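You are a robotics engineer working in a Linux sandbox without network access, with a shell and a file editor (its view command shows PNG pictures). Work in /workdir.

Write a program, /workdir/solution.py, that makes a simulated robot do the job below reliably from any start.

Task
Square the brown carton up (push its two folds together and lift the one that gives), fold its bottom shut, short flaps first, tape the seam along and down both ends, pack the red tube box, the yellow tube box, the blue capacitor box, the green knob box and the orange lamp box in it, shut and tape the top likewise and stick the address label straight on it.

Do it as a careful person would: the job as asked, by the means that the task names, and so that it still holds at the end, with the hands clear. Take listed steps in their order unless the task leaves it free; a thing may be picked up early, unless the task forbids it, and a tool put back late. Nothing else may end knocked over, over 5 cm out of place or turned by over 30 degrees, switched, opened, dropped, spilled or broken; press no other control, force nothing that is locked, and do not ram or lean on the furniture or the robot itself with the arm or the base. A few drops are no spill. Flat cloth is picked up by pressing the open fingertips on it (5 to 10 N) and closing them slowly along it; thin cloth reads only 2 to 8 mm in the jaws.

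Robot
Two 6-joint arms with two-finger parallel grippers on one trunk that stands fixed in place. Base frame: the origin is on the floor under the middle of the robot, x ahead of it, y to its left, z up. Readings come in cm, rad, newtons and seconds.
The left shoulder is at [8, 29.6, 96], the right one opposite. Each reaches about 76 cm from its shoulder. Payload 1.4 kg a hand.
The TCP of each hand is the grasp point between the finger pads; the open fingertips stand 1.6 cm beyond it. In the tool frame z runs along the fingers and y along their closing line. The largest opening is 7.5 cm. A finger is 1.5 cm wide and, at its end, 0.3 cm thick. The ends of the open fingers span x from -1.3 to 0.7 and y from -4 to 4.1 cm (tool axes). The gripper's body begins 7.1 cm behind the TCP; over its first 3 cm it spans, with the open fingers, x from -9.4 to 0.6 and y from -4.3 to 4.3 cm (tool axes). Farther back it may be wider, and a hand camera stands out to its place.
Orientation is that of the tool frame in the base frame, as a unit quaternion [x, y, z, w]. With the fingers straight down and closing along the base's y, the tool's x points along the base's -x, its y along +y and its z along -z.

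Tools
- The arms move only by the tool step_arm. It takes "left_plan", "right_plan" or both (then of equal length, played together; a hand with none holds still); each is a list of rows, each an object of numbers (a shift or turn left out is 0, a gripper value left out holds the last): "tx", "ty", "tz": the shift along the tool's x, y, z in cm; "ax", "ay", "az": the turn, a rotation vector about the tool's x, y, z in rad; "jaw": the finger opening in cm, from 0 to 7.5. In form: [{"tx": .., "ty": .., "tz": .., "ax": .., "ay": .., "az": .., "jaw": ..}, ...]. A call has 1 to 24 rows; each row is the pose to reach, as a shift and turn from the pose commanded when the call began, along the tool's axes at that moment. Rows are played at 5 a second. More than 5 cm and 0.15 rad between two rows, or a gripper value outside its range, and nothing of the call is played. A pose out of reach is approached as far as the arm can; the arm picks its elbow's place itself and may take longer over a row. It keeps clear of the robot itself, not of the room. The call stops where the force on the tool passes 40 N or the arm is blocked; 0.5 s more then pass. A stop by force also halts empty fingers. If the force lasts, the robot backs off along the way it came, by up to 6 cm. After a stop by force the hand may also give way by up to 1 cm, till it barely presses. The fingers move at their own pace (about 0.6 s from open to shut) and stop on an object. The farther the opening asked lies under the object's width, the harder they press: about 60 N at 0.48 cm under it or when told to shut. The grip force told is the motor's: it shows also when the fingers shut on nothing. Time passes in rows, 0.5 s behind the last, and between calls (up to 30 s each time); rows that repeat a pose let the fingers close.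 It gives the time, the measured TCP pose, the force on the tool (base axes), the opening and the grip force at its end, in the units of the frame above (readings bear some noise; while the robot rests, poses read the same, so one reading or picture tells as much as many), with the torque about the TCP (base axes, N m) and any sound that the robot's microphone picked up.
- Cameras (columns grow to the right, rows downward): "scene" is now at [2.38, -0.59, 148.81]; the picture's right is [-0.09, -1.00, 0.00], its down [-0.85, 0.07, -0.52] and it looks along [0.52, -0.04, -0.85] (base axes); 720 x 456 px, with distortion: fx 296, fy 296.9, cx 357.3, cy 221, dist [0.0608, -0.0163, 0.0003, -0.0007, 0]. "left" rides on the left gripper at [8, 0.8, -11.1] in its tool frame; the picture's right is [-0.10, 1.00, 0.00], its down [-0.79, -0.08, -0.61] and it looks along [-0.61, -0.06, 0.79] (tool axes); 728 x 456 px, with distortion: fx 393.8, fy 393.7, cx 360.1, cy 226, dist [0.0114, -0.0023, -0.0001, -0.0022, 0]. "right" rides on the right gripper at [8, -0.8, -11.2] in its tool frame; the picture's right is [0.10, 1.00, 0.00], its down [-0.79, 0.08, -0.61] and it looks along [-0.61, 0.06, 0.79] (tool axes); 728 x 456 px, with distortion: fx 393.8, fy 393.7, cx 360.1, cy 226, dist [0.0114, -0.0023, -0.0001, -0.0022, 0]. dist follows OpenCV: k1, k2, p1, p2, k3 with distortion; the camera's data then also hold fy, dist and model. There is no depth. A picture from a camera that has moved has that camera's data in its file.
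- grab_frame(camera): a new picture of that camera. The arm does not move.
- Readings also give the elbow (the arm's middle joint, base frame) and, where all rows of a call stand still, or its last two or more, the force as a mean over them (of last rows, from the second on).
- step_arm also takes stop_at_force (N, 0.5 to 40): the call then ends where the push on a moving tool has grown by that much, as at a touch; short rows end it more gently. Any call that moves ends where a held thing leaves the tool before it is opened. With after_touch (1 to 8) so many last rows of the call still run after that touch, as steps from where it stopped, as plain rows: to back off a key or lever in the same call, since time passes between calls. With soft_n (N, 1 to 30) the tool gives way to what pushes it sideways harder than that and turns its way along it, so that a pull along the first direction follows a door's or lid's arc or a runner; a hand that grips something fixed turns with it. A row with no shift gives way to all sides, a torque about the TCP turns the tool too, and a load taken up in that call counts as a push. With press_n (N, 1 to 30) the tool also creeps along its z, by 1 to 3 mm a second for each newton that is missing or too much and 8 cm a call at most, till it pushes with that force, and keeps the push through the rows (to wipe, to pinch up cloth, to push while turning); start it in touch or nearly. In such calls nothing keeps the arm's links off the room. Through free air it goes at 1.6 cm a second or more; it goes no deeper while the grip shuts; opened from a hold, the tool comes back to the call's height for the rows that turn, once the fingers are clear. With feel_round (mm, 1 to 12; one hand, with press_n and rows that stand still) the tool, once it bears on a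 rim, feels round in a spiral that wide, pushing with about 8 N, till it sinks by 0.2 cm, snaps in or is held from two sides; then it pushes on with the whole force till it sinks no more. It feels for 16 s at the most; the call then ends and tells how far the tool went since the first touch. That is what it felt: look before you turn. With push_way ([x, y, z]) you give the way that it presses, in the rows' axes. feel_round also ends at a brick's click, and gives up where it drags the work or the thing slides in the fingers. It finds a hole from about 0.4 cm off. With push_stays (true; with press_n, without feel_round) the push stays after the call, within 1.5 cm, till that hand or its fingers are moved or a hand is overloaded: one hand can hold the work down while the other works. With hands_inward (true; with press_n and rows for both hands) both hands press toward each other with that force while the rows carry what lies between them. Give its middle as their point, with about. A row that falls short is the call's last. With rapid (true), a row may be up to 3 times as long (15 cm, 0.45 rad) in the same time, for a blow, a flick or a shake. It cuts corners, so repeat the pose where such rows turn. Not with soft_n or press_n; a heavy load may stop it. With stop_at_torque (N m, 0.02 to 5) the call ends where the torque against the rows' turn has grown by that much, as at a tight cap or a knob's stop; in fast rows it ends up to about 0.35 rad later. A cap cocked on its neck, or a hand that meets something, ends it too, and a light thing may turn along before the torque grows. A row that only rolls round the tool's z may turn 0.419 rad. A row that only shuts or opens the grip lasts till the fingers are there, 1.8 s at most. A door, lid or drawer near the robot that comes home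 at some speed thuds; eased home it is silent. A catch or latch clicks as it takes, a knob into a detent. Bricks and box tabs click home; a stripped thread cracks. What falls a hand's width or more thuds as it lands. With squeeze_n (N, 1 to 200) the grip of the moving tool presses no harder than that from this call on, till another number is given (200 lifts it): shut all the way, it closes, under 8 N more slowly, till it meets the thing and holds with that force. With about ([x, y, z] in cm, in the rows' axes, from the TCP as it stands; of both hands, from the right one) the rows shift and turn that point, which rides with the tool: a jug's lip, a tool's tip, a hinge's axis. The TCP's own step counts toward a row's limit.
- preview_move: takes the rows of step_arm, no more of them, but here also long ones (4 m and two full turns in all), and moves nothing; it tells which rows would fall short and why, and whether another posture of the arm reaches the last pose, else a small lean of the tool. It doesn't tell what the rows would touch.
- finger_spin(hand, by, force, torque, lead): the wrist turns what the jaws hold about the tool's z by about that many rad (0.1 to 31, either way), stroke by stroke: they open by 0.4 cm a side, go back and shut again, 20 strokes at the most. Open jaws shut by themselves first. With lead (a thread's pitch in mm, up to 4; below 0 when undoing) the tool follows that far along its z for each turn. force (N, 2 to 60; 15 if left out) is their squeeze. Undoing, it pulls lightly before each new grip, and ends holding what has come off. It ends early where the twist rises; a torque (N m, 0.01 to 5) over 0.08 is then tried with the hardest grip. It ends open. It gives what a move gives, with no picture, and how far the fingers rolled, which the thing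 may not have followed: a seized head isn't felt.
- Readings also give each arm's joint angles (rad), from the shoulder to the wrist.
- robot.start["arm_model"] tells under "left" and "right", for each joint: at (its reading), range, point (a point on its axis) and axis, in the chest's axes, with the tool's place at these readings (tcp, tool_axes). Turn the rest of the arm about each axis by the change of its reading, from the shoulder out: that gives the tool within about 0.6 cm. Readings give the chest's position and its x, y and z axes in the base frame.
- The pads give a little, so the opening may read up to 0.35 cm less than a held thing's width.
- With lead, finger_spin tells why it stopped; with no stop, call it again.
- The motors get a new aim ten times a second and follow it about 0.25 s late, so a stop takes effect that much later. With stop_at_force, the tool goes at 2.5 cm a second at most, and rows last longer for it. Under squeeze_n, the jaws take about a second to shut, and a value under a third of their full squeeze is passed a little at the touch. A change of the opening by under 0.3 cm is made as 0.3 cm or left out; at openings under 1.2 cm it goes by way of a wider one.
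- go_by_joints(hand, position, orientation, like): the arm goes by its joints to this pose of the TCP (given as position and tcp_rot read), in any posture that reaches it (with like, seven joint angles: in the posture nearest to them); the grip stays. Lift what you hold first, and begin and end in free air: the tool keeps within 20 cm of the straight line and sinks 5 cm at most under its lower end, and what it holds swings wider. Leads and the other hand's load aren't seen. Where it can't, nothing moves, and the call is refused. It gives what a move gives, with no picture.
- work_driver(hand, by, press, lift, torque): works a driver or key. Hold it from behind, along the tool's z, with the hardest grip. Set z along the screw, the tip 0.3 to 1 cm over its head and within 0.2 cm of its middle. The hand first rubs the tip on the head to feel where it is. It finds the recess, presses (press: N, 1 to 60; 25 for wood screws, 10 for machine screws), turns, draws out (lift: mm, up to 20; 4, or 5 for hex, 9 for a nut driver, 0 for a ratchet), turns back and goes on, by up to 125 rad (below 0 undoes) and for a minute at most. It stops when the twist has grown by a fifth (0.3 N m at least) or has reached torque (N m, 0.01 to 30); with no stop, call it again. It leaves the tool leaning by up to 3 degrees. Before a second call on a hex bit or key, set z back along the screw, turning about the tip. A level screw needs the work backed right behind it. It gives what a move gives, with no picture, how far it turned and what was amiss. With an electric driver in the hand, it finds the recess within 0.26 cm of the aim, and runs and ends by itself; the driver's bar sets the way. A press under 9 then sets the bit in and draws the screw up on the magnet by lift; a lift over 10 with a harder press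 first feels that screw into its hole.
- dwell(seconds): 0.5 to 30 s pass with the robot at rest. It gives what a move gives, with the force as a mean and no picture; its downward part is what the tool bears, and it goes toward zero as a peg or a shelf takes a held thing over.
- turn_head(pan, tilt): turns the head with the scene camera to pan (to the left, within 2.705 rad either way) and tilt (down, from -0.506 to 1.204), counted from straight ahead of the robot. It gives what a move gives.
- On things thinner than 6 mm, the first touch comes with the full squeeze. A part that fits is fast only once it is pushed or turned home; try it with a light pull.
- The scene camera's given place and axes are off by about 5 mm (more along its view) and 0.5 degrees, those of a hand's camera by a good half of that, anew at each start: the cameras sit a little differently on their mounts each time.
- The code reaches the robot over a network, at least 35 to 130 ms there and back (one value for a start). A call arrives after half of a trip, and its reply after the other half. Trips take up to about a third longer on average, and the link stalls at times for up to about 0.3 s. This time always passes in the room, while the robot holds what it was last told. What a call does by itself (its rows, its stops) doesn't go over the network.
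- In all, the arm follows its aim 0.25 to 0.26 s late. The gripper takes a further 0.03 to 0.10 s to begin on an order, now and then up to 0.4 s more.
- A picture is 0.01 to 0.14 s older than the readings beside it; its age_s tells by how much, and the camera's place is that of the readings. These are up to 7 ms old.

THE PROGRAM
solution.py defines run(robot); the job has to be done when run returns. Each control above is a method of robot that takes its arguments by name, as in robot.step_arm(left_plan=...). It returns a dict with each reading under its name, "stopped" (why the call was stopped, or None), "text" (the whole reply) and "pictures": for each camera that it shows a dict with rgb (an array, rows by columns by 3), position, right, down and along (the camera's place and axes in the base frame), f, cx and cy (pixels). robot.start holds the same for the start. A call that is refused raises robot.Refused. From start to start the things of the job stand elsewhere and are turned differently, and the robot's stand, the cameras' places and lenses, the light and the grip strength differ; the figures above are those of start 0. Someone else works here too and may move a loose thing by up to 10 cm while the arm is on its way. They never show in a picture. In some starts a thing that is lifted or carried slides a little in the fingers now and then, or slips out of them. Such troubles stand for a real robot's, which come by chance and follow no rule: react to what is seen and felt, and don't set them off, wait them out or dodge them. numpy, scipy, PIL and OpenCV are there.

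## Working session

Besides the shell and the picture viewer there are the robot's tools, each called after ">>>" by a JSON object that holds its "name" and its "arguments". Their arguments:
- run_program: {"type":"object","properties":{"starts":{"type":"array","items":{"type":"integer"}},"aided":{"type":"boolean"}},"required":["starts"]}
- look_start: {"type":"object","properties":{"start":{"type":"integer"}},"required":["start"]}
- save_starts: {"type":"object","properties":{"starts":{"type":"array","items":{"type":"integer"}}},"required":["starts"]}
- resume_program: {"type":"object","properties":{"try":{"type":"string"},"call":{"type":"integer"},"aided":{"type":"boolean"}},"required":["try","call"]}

Start 0 reads:
time_s: 0.0
left_position: [34.96, 23.55, 95.62]
left_tcp_rot: [0.004, 1.0, 0.002, 0.003]
left_contact_force: [-0.5, -0.2, 0.6]
left_moment: [0.04, -0.01, 0.03]
left_grip_width: 7.5
left_finger_force: 0.1
left_joint angles: [0.194, 0.257, 0.0, 1.628, 1.251, 1.576, 0.187]
left_elbow: [14.5, 28.31, 121.51]
right_position: [27.67, -43.68, 95.4]
right_tcp_rot: [0.007, 1.0, -0.001, -0.009]
right_contact_force: [0.3, 0.4, 0.2]
right_moment: [0.03, 0.0, 0.02]
right_grip_width: 7.5
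right_finger_force: 0.0
right_joint angles: [-0.48, 0.105, 0.0, 1.82, 1.23, 1.58, -0.466]
right_elbow: [10.19, -32.2, 122.3]
chest position: [0.01, -0.01, 96.02]
chest axes: [[1.0, 0.0, 0.0], [0.0, 1.0, 0.0], [0.0, 0.0, 1.0]]
head pan, tilt: [-0.086, 1.023]
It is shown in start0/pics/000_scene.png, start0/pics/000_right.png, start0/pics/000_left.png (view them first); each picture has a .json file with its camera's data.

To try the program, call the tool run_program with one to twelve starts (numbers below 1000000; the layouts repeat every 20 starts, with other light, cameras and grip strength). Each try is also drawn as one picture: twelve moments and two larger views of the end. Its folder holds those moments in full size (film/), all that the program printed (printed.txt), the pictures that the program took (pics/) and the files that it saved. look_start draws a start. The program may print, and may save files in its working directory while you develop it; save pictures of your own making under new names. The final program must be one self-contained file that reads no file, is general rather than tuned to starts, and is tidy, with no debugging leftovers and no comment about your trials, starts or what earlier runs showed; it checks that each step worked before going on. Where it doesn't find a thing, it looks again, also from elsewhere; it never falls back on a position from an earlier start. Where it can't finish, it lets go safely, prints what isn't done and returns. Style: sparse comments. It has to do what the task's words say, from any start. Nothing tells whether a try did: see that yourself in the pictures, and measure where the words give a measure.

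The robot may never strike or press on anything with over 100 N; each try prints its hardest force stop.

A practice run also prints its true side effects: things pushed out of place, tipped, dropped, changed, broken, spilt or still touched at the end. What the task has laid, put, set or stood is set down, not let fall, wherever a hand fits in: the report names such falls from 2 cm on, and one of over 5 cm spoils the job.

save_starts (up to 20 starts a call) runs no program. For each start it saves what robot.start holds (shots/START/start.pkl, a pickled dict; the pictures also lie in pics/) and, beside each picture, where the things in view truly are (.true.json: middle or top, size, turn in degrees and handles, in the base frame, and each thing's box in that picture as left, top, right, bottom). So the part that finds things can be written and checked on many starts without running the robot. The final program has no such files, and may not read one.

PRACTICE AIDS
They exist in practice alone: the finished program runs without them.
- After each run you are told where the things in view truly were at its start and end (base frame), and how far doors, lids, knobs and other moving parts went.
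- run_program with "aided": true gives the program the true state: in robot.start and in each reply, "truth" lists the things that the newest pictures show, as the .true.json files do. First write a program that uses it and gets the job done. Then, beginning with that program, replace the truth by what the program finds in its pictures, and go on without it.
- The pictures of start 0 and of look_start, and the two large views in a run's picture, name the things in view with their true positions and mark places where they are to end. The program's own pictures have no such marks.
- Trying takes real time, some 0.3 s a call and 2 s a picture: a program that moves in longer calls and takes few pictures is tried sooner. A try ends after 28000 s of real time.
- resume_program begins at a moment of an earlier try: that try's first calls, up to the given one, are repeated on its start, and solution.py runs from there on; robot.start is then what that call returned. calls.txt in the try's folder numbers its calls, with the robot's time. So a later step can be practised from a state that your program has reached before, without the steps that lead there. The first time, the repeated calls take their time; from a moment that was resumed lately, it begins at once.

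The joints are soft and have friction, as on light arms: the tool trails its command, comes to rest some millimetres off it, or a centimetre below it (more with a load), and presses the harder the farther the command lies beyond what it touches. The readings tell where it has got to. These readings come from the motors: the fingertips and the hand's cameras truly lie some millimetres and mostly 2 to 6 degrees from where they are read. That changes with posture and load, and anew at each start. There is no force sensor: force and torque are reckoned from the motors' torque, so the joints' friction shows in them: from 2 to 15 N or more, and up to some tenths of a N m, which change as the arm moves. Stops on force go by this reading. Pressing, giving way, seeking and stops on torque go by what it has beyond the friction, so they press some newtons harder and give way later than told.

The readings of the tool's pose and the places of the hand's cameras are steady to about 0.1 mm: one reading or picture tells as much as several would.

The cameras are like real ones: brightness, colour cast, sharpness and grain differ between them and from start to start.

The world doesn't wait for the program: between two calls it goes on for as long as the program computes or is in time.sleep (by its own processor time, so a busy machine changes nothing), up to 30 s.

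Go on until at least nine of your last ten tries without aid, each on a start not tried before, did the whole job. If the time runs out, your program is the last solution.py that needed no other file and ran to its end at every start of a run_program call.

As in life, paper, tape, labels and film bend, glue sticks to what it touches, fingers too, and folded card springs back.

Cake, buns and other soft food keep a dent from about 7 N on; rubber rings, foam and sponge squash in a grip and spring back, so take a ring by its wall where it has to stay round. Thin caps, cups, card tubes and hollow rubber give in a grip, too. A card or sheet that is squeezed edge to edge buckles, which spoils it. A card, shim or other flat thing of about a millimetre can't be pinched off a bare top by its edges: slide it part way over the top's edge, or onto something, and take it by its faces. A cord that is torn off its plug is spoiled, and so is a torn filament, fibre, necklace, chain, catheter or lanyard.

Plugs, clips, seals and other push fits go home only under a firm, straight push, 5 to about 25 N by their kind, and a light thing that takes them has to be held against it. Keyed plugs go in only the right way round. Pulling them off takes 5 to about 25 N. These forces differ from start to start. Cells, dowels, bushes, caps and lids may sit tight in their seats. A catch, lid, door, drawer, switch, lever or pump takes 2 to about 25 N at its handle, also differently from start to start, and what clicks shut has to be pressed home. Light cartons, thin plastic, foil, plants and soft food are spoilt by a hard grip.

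```bash
cd /workdir; ls -laR . | head -50; cat start0/pics/*.json; nproc; free -g; python3 -c "import numpy, scipy, cv2, PIL; print(numpy.__version__, scipy.__version__, cv2.__version__, PIL.__version__)"; python3 --version
```

```text
.:
total 16
drwxr-xr-x  4 agent agent 4096 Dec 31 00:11 .
drwxr-xr-x 22 root  root  4096 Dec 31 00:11 ..
drwxr-xr-x  2 agent agent 4096 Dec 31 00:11 pics
drwxr-xr-x  3 agent agent 4096 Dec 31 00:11 start0

./pics:
total 8
drwxr-xr-x 2 agent agent 4096 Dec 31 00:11 .
drwxr-xr-x 4 agent agent 4096 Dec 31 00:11 ..

./start0:
total 12
drwxr-xr-x 3 agent agent 4096 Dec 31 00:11 .
drwxr-xr-x 4 agent agent 4096 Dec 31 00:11 ..
drwxr-xr-x 2 agent agent 4096 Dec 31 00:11 pics

./start0/pics:
total 1344
drwxr-xr-x 2 agent agent   4096 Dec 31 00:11 .
drwxr-xr-x 3 agent agent   4096 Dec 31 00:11 ..
-rw-r--r-- 1 agent agent    277 Jan  1  1970 000_left.json
-rw-r--r-- 1 agent agent 503997 Jan  1  1970 000_left.png
-rw-r--r-- 1 agent agent    275 Jan  1  1970 000_right.json
-rw-r--r-- 1 agent agent 380095 Jan  1  1970 000_right.png
-rw-r--r-- 1 agent agent    273 Jan  1  1970 000_scene.json
-rw-r--r-- 1 agent agent 465619 Jan  1  1970 000_scene.png
{"position": [26.84, 24.25, 106.77], "right": [0.1052, 0.9945, 0.0041], "down": [0.7826, -0.0853, 0.6166], "along": [0.6136, -0.0617, -0.7872], "f": 393.8, "cx": 360.1, "cy": 226.0, "fy": 393.7, "dist": [0.0114, -0.0023, -0.0001, -0.0022, 0], "model": "radial", "age_s": 0.108}{"position": [19.82, -44.33, 106.78], "right": [-0.0832, 0.9965, 0.0011], "down": [0.798, 0.0659, 0.599], "along": [0.5969, 0.0508, -0.8007], "f": 393.8, "cx": 360.1, "cy": 226.0, "fy": 393.7, "dist": [0.0114, -0.0023, -0.0001, -0.0022, 0], "model": "radial", "age_s": 0.109}{"position": [2.38, -0.59, 148.81], "right": [-0.085, -0.9964,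 0.0], "down": [-0.8509, 0.0726, -0.5203], "along": [0.5184, -0.0442, -0.854], "f": 296.0, "cx": 357.3, "cy": 221.0, "fy": 296.9, "dist": [0.0608, -0.0163, 0.0003, -0.0007, 0], "model": "radial", "age_s": 0.114}2
               total        used        free      shared  buff/cache   available
Mem:               3           0           3           0           0           3
Swap:              0           0           0
2.3.5 1.16.1 4.12.0 12.3.0
Python 3.13.15
```

View /workdir/start0/pics/000_scene.png

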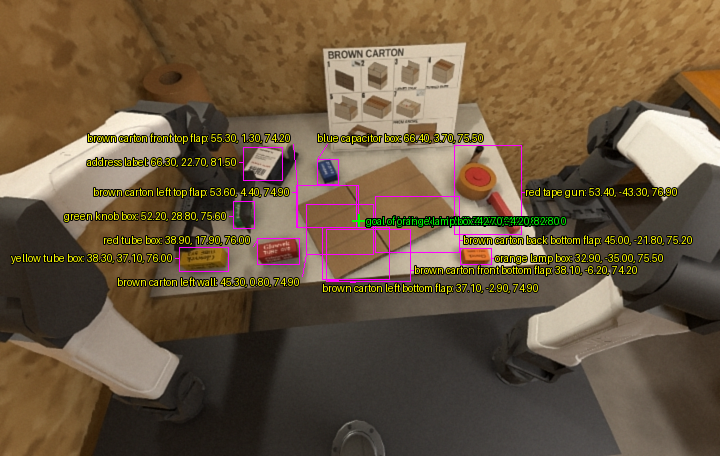

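View /workdir/start0/pics/000_left.png

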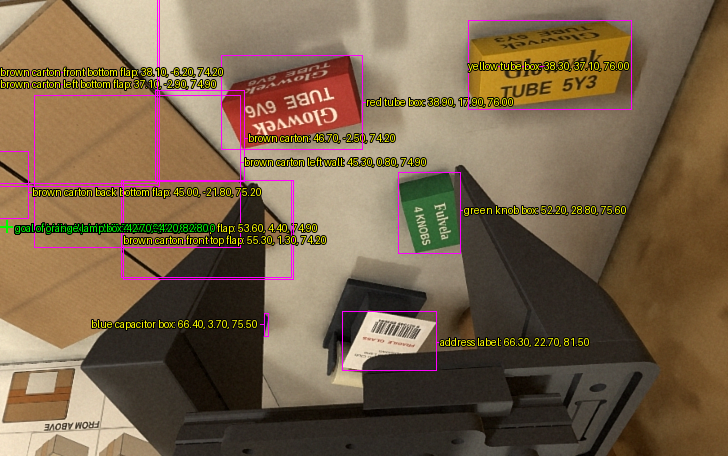

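View /workdir/start0/pics/000_right.png

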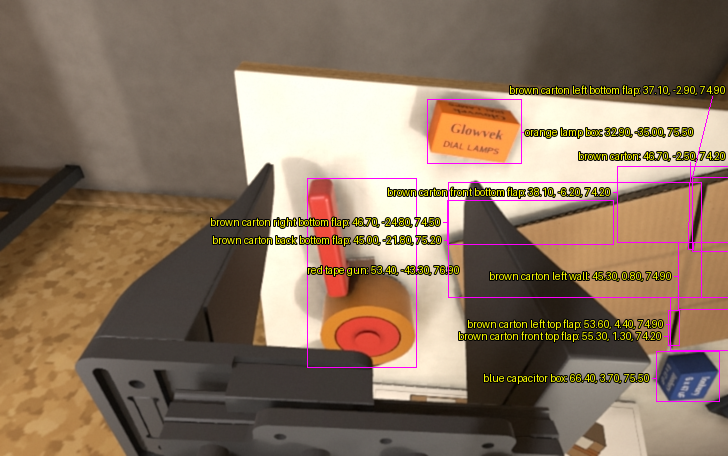

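>>> {"name": "save_starts", "arguments": {"starts": [0,1,2,3,4,5,6,7,8,9,10,11,12,13,14,15,16,17,18,19]}}

```text
shots/0: start.pkl, pics/000_scene.true.json, pics/000_right.true.json, pics/000_left.true.json
shots/1: start.pkl, pics/000_scene.true.json, pics/000_right.true.json, pics/000_left.true.json
shots/2: start.pkl, pics/000_scene.true.json, pics/000_right.true.json, pics/000_left.true.json
shots/3: start.pkl, pics/000_scene.true.json, pics/000_right.true.json, pics/000_left.true.json
shots/4: start.pkl, pics/000_scene.true.json, pics/000_right.true.json, pics/000_left.true.json
shots/5: start.pkl, pics/000_scene.true.json, pics/000_right.true.json, pics/000_left.true.json
shots/6: start.pkl, pics/000_scene.true.json, pics/000_right.true.json, pics/000_left.true.json
shots/7: start.pkl, pics/000_scene.true.json, pics/000_right.true.json, pics/000_left.true.json
shots/8: start.pkl, pics/000_scene.true.json, pics/000_right.true.json, pics/000_left.true.json
shots/9: start.pkl, pics/000_scene.true.json, pics/000_right.true.json, pics/000_left.true.json
shots/10: start.pkl, pics/000_scene.true.json, pics/000_right.true.json, pics/000_left.true.json
shots/11: start.pkl, pics/000_scene.true.json, pics/000_right.true.json, pics/000_left.true.json
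shots/12: start.pkl, pics/000_scene.true.json, pics/000_right.true.json, pics/000_left.true.json
shots/13: start.pkl, pics/000_scene.true.json, pics/000_right.true.json, pics/000_left.true.json
shots/14: start.pkl, pics/000_scene.true.json, pics/000_right.true.json, pics/000_left.true.json
shots/15: start.pkl, pics/000_scene.true.json, pics/000_right.true.json, pics/000_left.true.json
shots/16: start.pkl, pics/000_scene.true.json, pics/000_right.true.json, pics/000_left.true.json
shots/17: start.pkl, pics/000_scene.true.json, pics/000_right.true.json, pics/000_left.true.json
shots/18: start.pkl, pics/000_scene.true.json, pics/000_right.true.json, pics/000_left.true.json
shots/19: start.pkl, pics/000_scene.true.json, pics/000_right.true.json, pics/000_left.true.json
```

```bash
cd /workdir; ls -R shots/0; cat shots/0/pics/000_scene.true.json; python3 -c "
import pickle
s=pickle.load(open('shots/0/start.pkl','rb'))
for k,v in s.items():
    if k=='pictures':
        for c,p in v.items(): print(c,{a:(b if a!='rgb' else b.shape) for a,b in p.items()})
    else: print(k,repr(v))
"
```

```text
shots/0:
pics
start.pkl

shots/0/pics:
000_left.json
000_left.png
000_left.true.json
000_right.json
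000_right.png
000_right.true.json
000_scene.json
000_scene.png
000_scene.true.json
{"time_s": 0.0, "things": [{"name": "brown carton", "centre": [46.7, -2.5, 74.2], "size": [24.0, 10.1, 0.4], "yaw": -66.0, "tilt": 0, "foot_top_z": [74.0, 74.3]}, {"name": "red tube box", "centre": [38.9, 17.9, 76.0], "size": [4.0, 10.0, 4.0], "yaw": -174.0, "tilt": 0, "foot_top_z": [74.0, 78.0], "box": [257, 238, 299, 264]}, {"name": "brown carton inside", "top": [42.7, -4.2, 82.8], "size": [22.8, 15.8], "yaw": -66.0}, {"name": "yellow tube box", "centre": [38.3, 37.1, 76.0], "size": [4.0, 10.0, 4.0], "yaw": 0.0, "tilt": 0, "foot_top_z": [74.0, 78.0], "box": [179, 247, 228, 271]}, {"name": "blue capacitor box", "centre": [66.4, 3.7, 75.5], "size": [4.5, 7.0, 3.0], "yaw": -73.0, "tilt": 0, "foot_top_z": [74.0, 77.0], "box": [317, 159, 338, 184]}, {"name": "green knob box", "centre": [52.2, 28.8, 75.6], "size": [5.0, 7.0, 3.2], "yaw": -81.0, "tilt": 0, "foot_top_z": [74.0, 77.2], "box": [233, 201, 254, 228]}, {"name": "orange lamp box", "centre": [32.9, -35.0, 75.5], "size": [3.5, 6.5, 3.0], "yaw": -4.0, "tilt": 0, "foot_top_z": [74.0, 77.0], "box": [460, 248, 491, 264]}, {"name": "address label", "centre": [66.3, 22.7, 81.5], "size": [7.6, 11.4, 0.0], "yaw": -113.0, "tilt": 0, "foot_top_z": [81.4, 81.6], "box": [243, 147, 282, 180]}, {"name": "brown carton left wall", "centre": [45.3, 0.8, 74.9], "moves": "turns", "axis": [-0.92, -0.4, 0.0], "pivot": [48.7, -7.0, 75.0], "now": 2.0, "shut_open": [90.0, 0.0], "box": [306, 204, 373, 254]}, {"name": "brown carton left bottom flap", "centre": [37.1, -2.9, 74.9], "handles": [[35.0, -6.8, 75.0]], "moves": "turns", "axis": [0.4, -0.92, 0.03], "pivot": [41.0, -1.1, 74.9], "now": 0.0, "shut_open": [90.0, 0.0], "box": [322, 227, 389, 279]}, {"name":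 "brown carton left top flap", "centre": [53.6, 4.4, 74.9], "handles": [[56.7, 5.8, 74.9]], "moves": "turns", "axis": [-0.4, 0.92, -0.03], "pivot": [49.6, 2.6, 74.9], "now": 0.0, "shut_open": [90.0, 0.0], "box": [296, 185, 356, 227]}, {"name": "red tape gun", "centre": [53.4, -43.3, 76.9], "size": [30.7, 12.5, 5.8], "yaw": 10.0, "tilt": 0, "foot_top_z": [74.0, 79.8], "handles": [[44.5, -46.6, 76.9]], "box": [454, 145, 521, 234]}, {"name": "brown carton right bottom flap", "centre": [46.7, -24.8, 74.5], "handles": [[42.5, -23.7, 74.4]], "moves": "turns", "axis": [-0.4, 0.92, -0.03], "pivot": [50.7, -23.1, 74.5], "now": -0.0, "shut_open": [90.0, 0.0]}, {"name": "brown carton back bottom flap", "centre": [45.0, -21.8, 75.2], "handles": [[43.4, -26.8, 75.2]], "moves": "turns", "axis": [0.4, -0.92, 0.0], "pivot": [48.9, -20.0, 75.2], "now": 0.0, "shut_open": [90.0, 0.0], "box": [375, 196, 459, 252]}, {"name": "brown carton front bottom flap", "centre": [38.1, -6.2, 74.2], "handles": [[33.4, -4.1, 74.2]], "moves": "turns", "axis": [-0.4, 0.92, 0.0], "pivot": [42.1, -4.5, 74.2], "now": 0.0, "shut_open": [90.0, 0.0], "box": [326, 229, 410, 281]}, {"name": "brown carton front top flap", "centre": [55.3, 1.3, 74.2], "handles": [[58.5, 2.7, 74.2]], "moves": "turns", "axis": [0.4, -0.92, 0.0], "pivot": [51.4, -0.4, 74.2], "now": 0.0, "shut_open": [90.0, 0.0], "box": [297, 185, 358, 227]}]}stopped None
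text 'time_s: 0.0\nleft_position: [34.96, 23.55, 95.62]\nleft_tcp_rot: [0.004, 1.0, 0.002, 0.003]\nleft_contact_force: [-0.5, -0.2, 0.6]\nleft_moment: [0.04, -0.01, 0.03]\nleft_grip_width: 7.5\nleft_finger_force: 0.1\nleft_joint angles: [0.194, 0.257, 0.0, 1.628, 1.251, 1.576, 0.187]\nleft_elbow: [14.5, 28.31, 121.51]\nright_position: [27.67, -43.68, 95.4]\nright_tcp_rot: [0.007, 1.0, -0.001, -0.009]\nright_contact_force: [0.3, 0.4, 0.2]\nright_moment: [0.03, 0.0, 0.02]\nright_grip_width: 7.5\nright_finger_force: 0.0\nright_joint angles: [-0.48, 0.105, 0.0, 1.82, 1.23, 1.58, -0.466]\nright_elbow: [10.19, -32.2, 122.3]\nchest position: [0.01, -0.01, 96.02]\nchest axes: [[1.0, 0.0, 0.0], [0.0, 1.0, 0.0], [0.0, 0.0, 1.0]]\nhead pan, tilt: [-0.086, 1.023]'
time_s 0.0
left_position [34.96, 23.55, 95.62]
left_tcp_rot [0.004, 1.0, 0.002, 0.003]
left_contact_force [-0.5, -0.2, 0.6]
left_moment [0.04, -0.01, 0.03]
left_grip_width 7.5
left_finger_force 0.1
left_joint angles [0.194, 0.257, 0.0, 1.628, 1.251, 1.576, 0.187]
left_elbow [14.5, 28.31, 121.51]
right_position [27.67, -43.68, 95.4]
right_tcp_rot [0.007, 1.0, -0.001, -0.009]
right_contact_force [0.3, 0.4, 0.2]
right_moment [0.03, 0.0, 0.02]
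right_grip_width 7.5
right_finger_force 0.0
right_joint angles [-0.48, 0.105, 0.0, 1.82, 1.23, 1.58, -0.466]
right_elbow [10.19, -32.2, 122.3]
chest position [0.01, -0.01, 96.02]
chest axes [[1.0, 0.0, 0.0], [0.0, 1.0, 0.0], [0.0, 0.0, 1.0]]
head pan, tilt [-0.086, 1.023]
scene {'position': array([  2.38,  -0.59, 148.81]), 'right': array([-0.085 , -0.9964,  0.    ]), 'down': array([-0.8509,  0.0726, -0.5203]), 'along': array([ 0.5184, -0.0442, -0.854 ]), 'f': 296.0, 'cx': 357.3, 'cy': 221.0, 'fy': 296.9, 'dist': array([ 0.0608, -0.0163,  0.0003, -0.0007,  0.    ]), 'model': 'radial', 'age_s': 0.114, 'rgb': (456, 720, 3)}
right {'position': array([ 19.82, -44.33, 106.78]), 'right': array([-0.0832,  0.9965,  0.0011]), 'down': array([0.798 , 0.0659, 0.599 ]), 'along': array([ 0.5969,  0.0508, -0.8007]), 'f': 393.8, 'cx': 360.1, 'cy': 226.0, 'fy': 393.7, 'dist': array([ 0.0114, -0.0023, -0.0001, -0.0022,  0.    ]), 'model': 'radial', 'age_s': 0.109, 'rgb': (456, 728, 3)}
left {'position': array([ 26.84,  24.25, 106.77]), 'right': array([0.1052, 0.9945, 0.0041]), 'down': array([ 0.7826, -0.0853,  0.6166]), 'along': array([ 0.6136, -0.0617, -0.7872]), 'f': 393.8, 'cx': 360.1, 'cy': 226.0, 'fy': 393.7, 'dist': array([ 0.0114, -0.0023, -0.0001, -0.0022,  0.    ]), 'model': 'radial', 'age_s': 0.108, 'rgb': (456, 728, 3)}
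arm_model {'left': {'at': [0.19443, 0.25691, 0.0, 1.62804, 1.25158, 1.57516, 0.18692], 'range': [[-2.58309, 3.01942], [-1.53589, 2.05949], [0.0, 0.0], [0.03491, 3.05433], [-1.53589, 1.53589], [0.03491, 3.10669], [-2.05949, 2.05949]], 'point': [[6.0, 30.0, -4.09], [7.96, 29.61, 0.0], [7.96, 29.61, 0.0], [14.54, 28.31, 25.53], [39.23, 23.45, 23.67], [43.14, 22.69, 16.29], [39.28, 23.46, 12.74]], 'axis': [[0.0, 0.0, -1.0], [0.1933, 0.9811, 0.0], [0.0, 0.0, 0.0], [0.1933, 0.9811, 0.0], [0.1933, 0.9811, 0.0], [0.9811, -0.1933, 0.005], [-0.0057, -0.0033, 1.0]], 'slides': [False, False, False, False, False, False, False], 'tcp': [34.96, 23.54, -0.39], 'tool_axes': [[-1.0, 0.0076, -0.0057], [0.0076, 1.0, 0.0034], [0.0057, 0.0033, -1.0]]}, 'right': {'at': [-0.48031, 0.10472, 0.0, 1.82108, 1.23028, 1.57917, -0.46583], 'range': [[-2.58309, 3.01942], [-1.53589, 2.05949], [0.0, 0.0], [0.03491, 3.05433], [-1.53589, 1.53589], [0.03491, 3.10669], [-2.05949, 2.05949]], 'point': [[6.0, -30.0, -4.09], [7.77, -30.92, 0.0], [7.77, -30.92, 0.0], [10.22, -32.2, 26.26], [32.45, -43.78, 23.36], [35.85, -45.55, 15.91], [32.29, -43.73, 12.44]], 'axis': [[0.0, 0.0, 1.0], [0.4621, 0.8868, 0.0], [0.0, 0.0, 0.0], [0.4621, 0.8868, 0.0], [0.4621, 0.8868, 0.0], [-0.8867, 0.462, 0.0145], [-0.0167, -0.0008, -0.9999]], 'slides': [False, False, False, False, False, False, False], 'tcp': [27.67, -43.68, -0.59], 'tool_axes': [[-0.9998, 0.0144, 0.0167], [0.0144, 0.9999, -0.001], [-0.0167, -0.0008, -0.9999]]}}
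```

```bash
cd /workdir; mkdir -p tmp; python3 -c "
import pickle, numpy as np, cv2
ims=[]
for i in range(20):
    s=pickle.load(open(f'shots/{i}/start.pkl','rb'))
    im=s['pictures']['scene']['rgb'][:, :, ::-1].copy()
    cv2.putText(im,str(i),(130,60),0,1,(255,255,255),2)
    ims.append(im[20:340,120:620])
for k in range(0,20,6):
    g=ims[k:k+6]
    while len(g)<6: g.append(np.zeros_like(ims[0]))
    cv2.imwrite(f'tmp/m{k}.png',np.vstack([np.hstack(g[:3]),np.hstack(g[3:])]))
s=pickle.load(open(f'shots/0/start.pkl','rb'))
im=s['pictures']['scene']['rgb'][:, :, ::-1]
cv2.imwrite('tmp/a.png',cv2.resize(im[30:310,140:560],None,fx=3.5,fy=3.5,interpolation=cv2.INTER_CUBIC))
"
```

```text
(no output)
```

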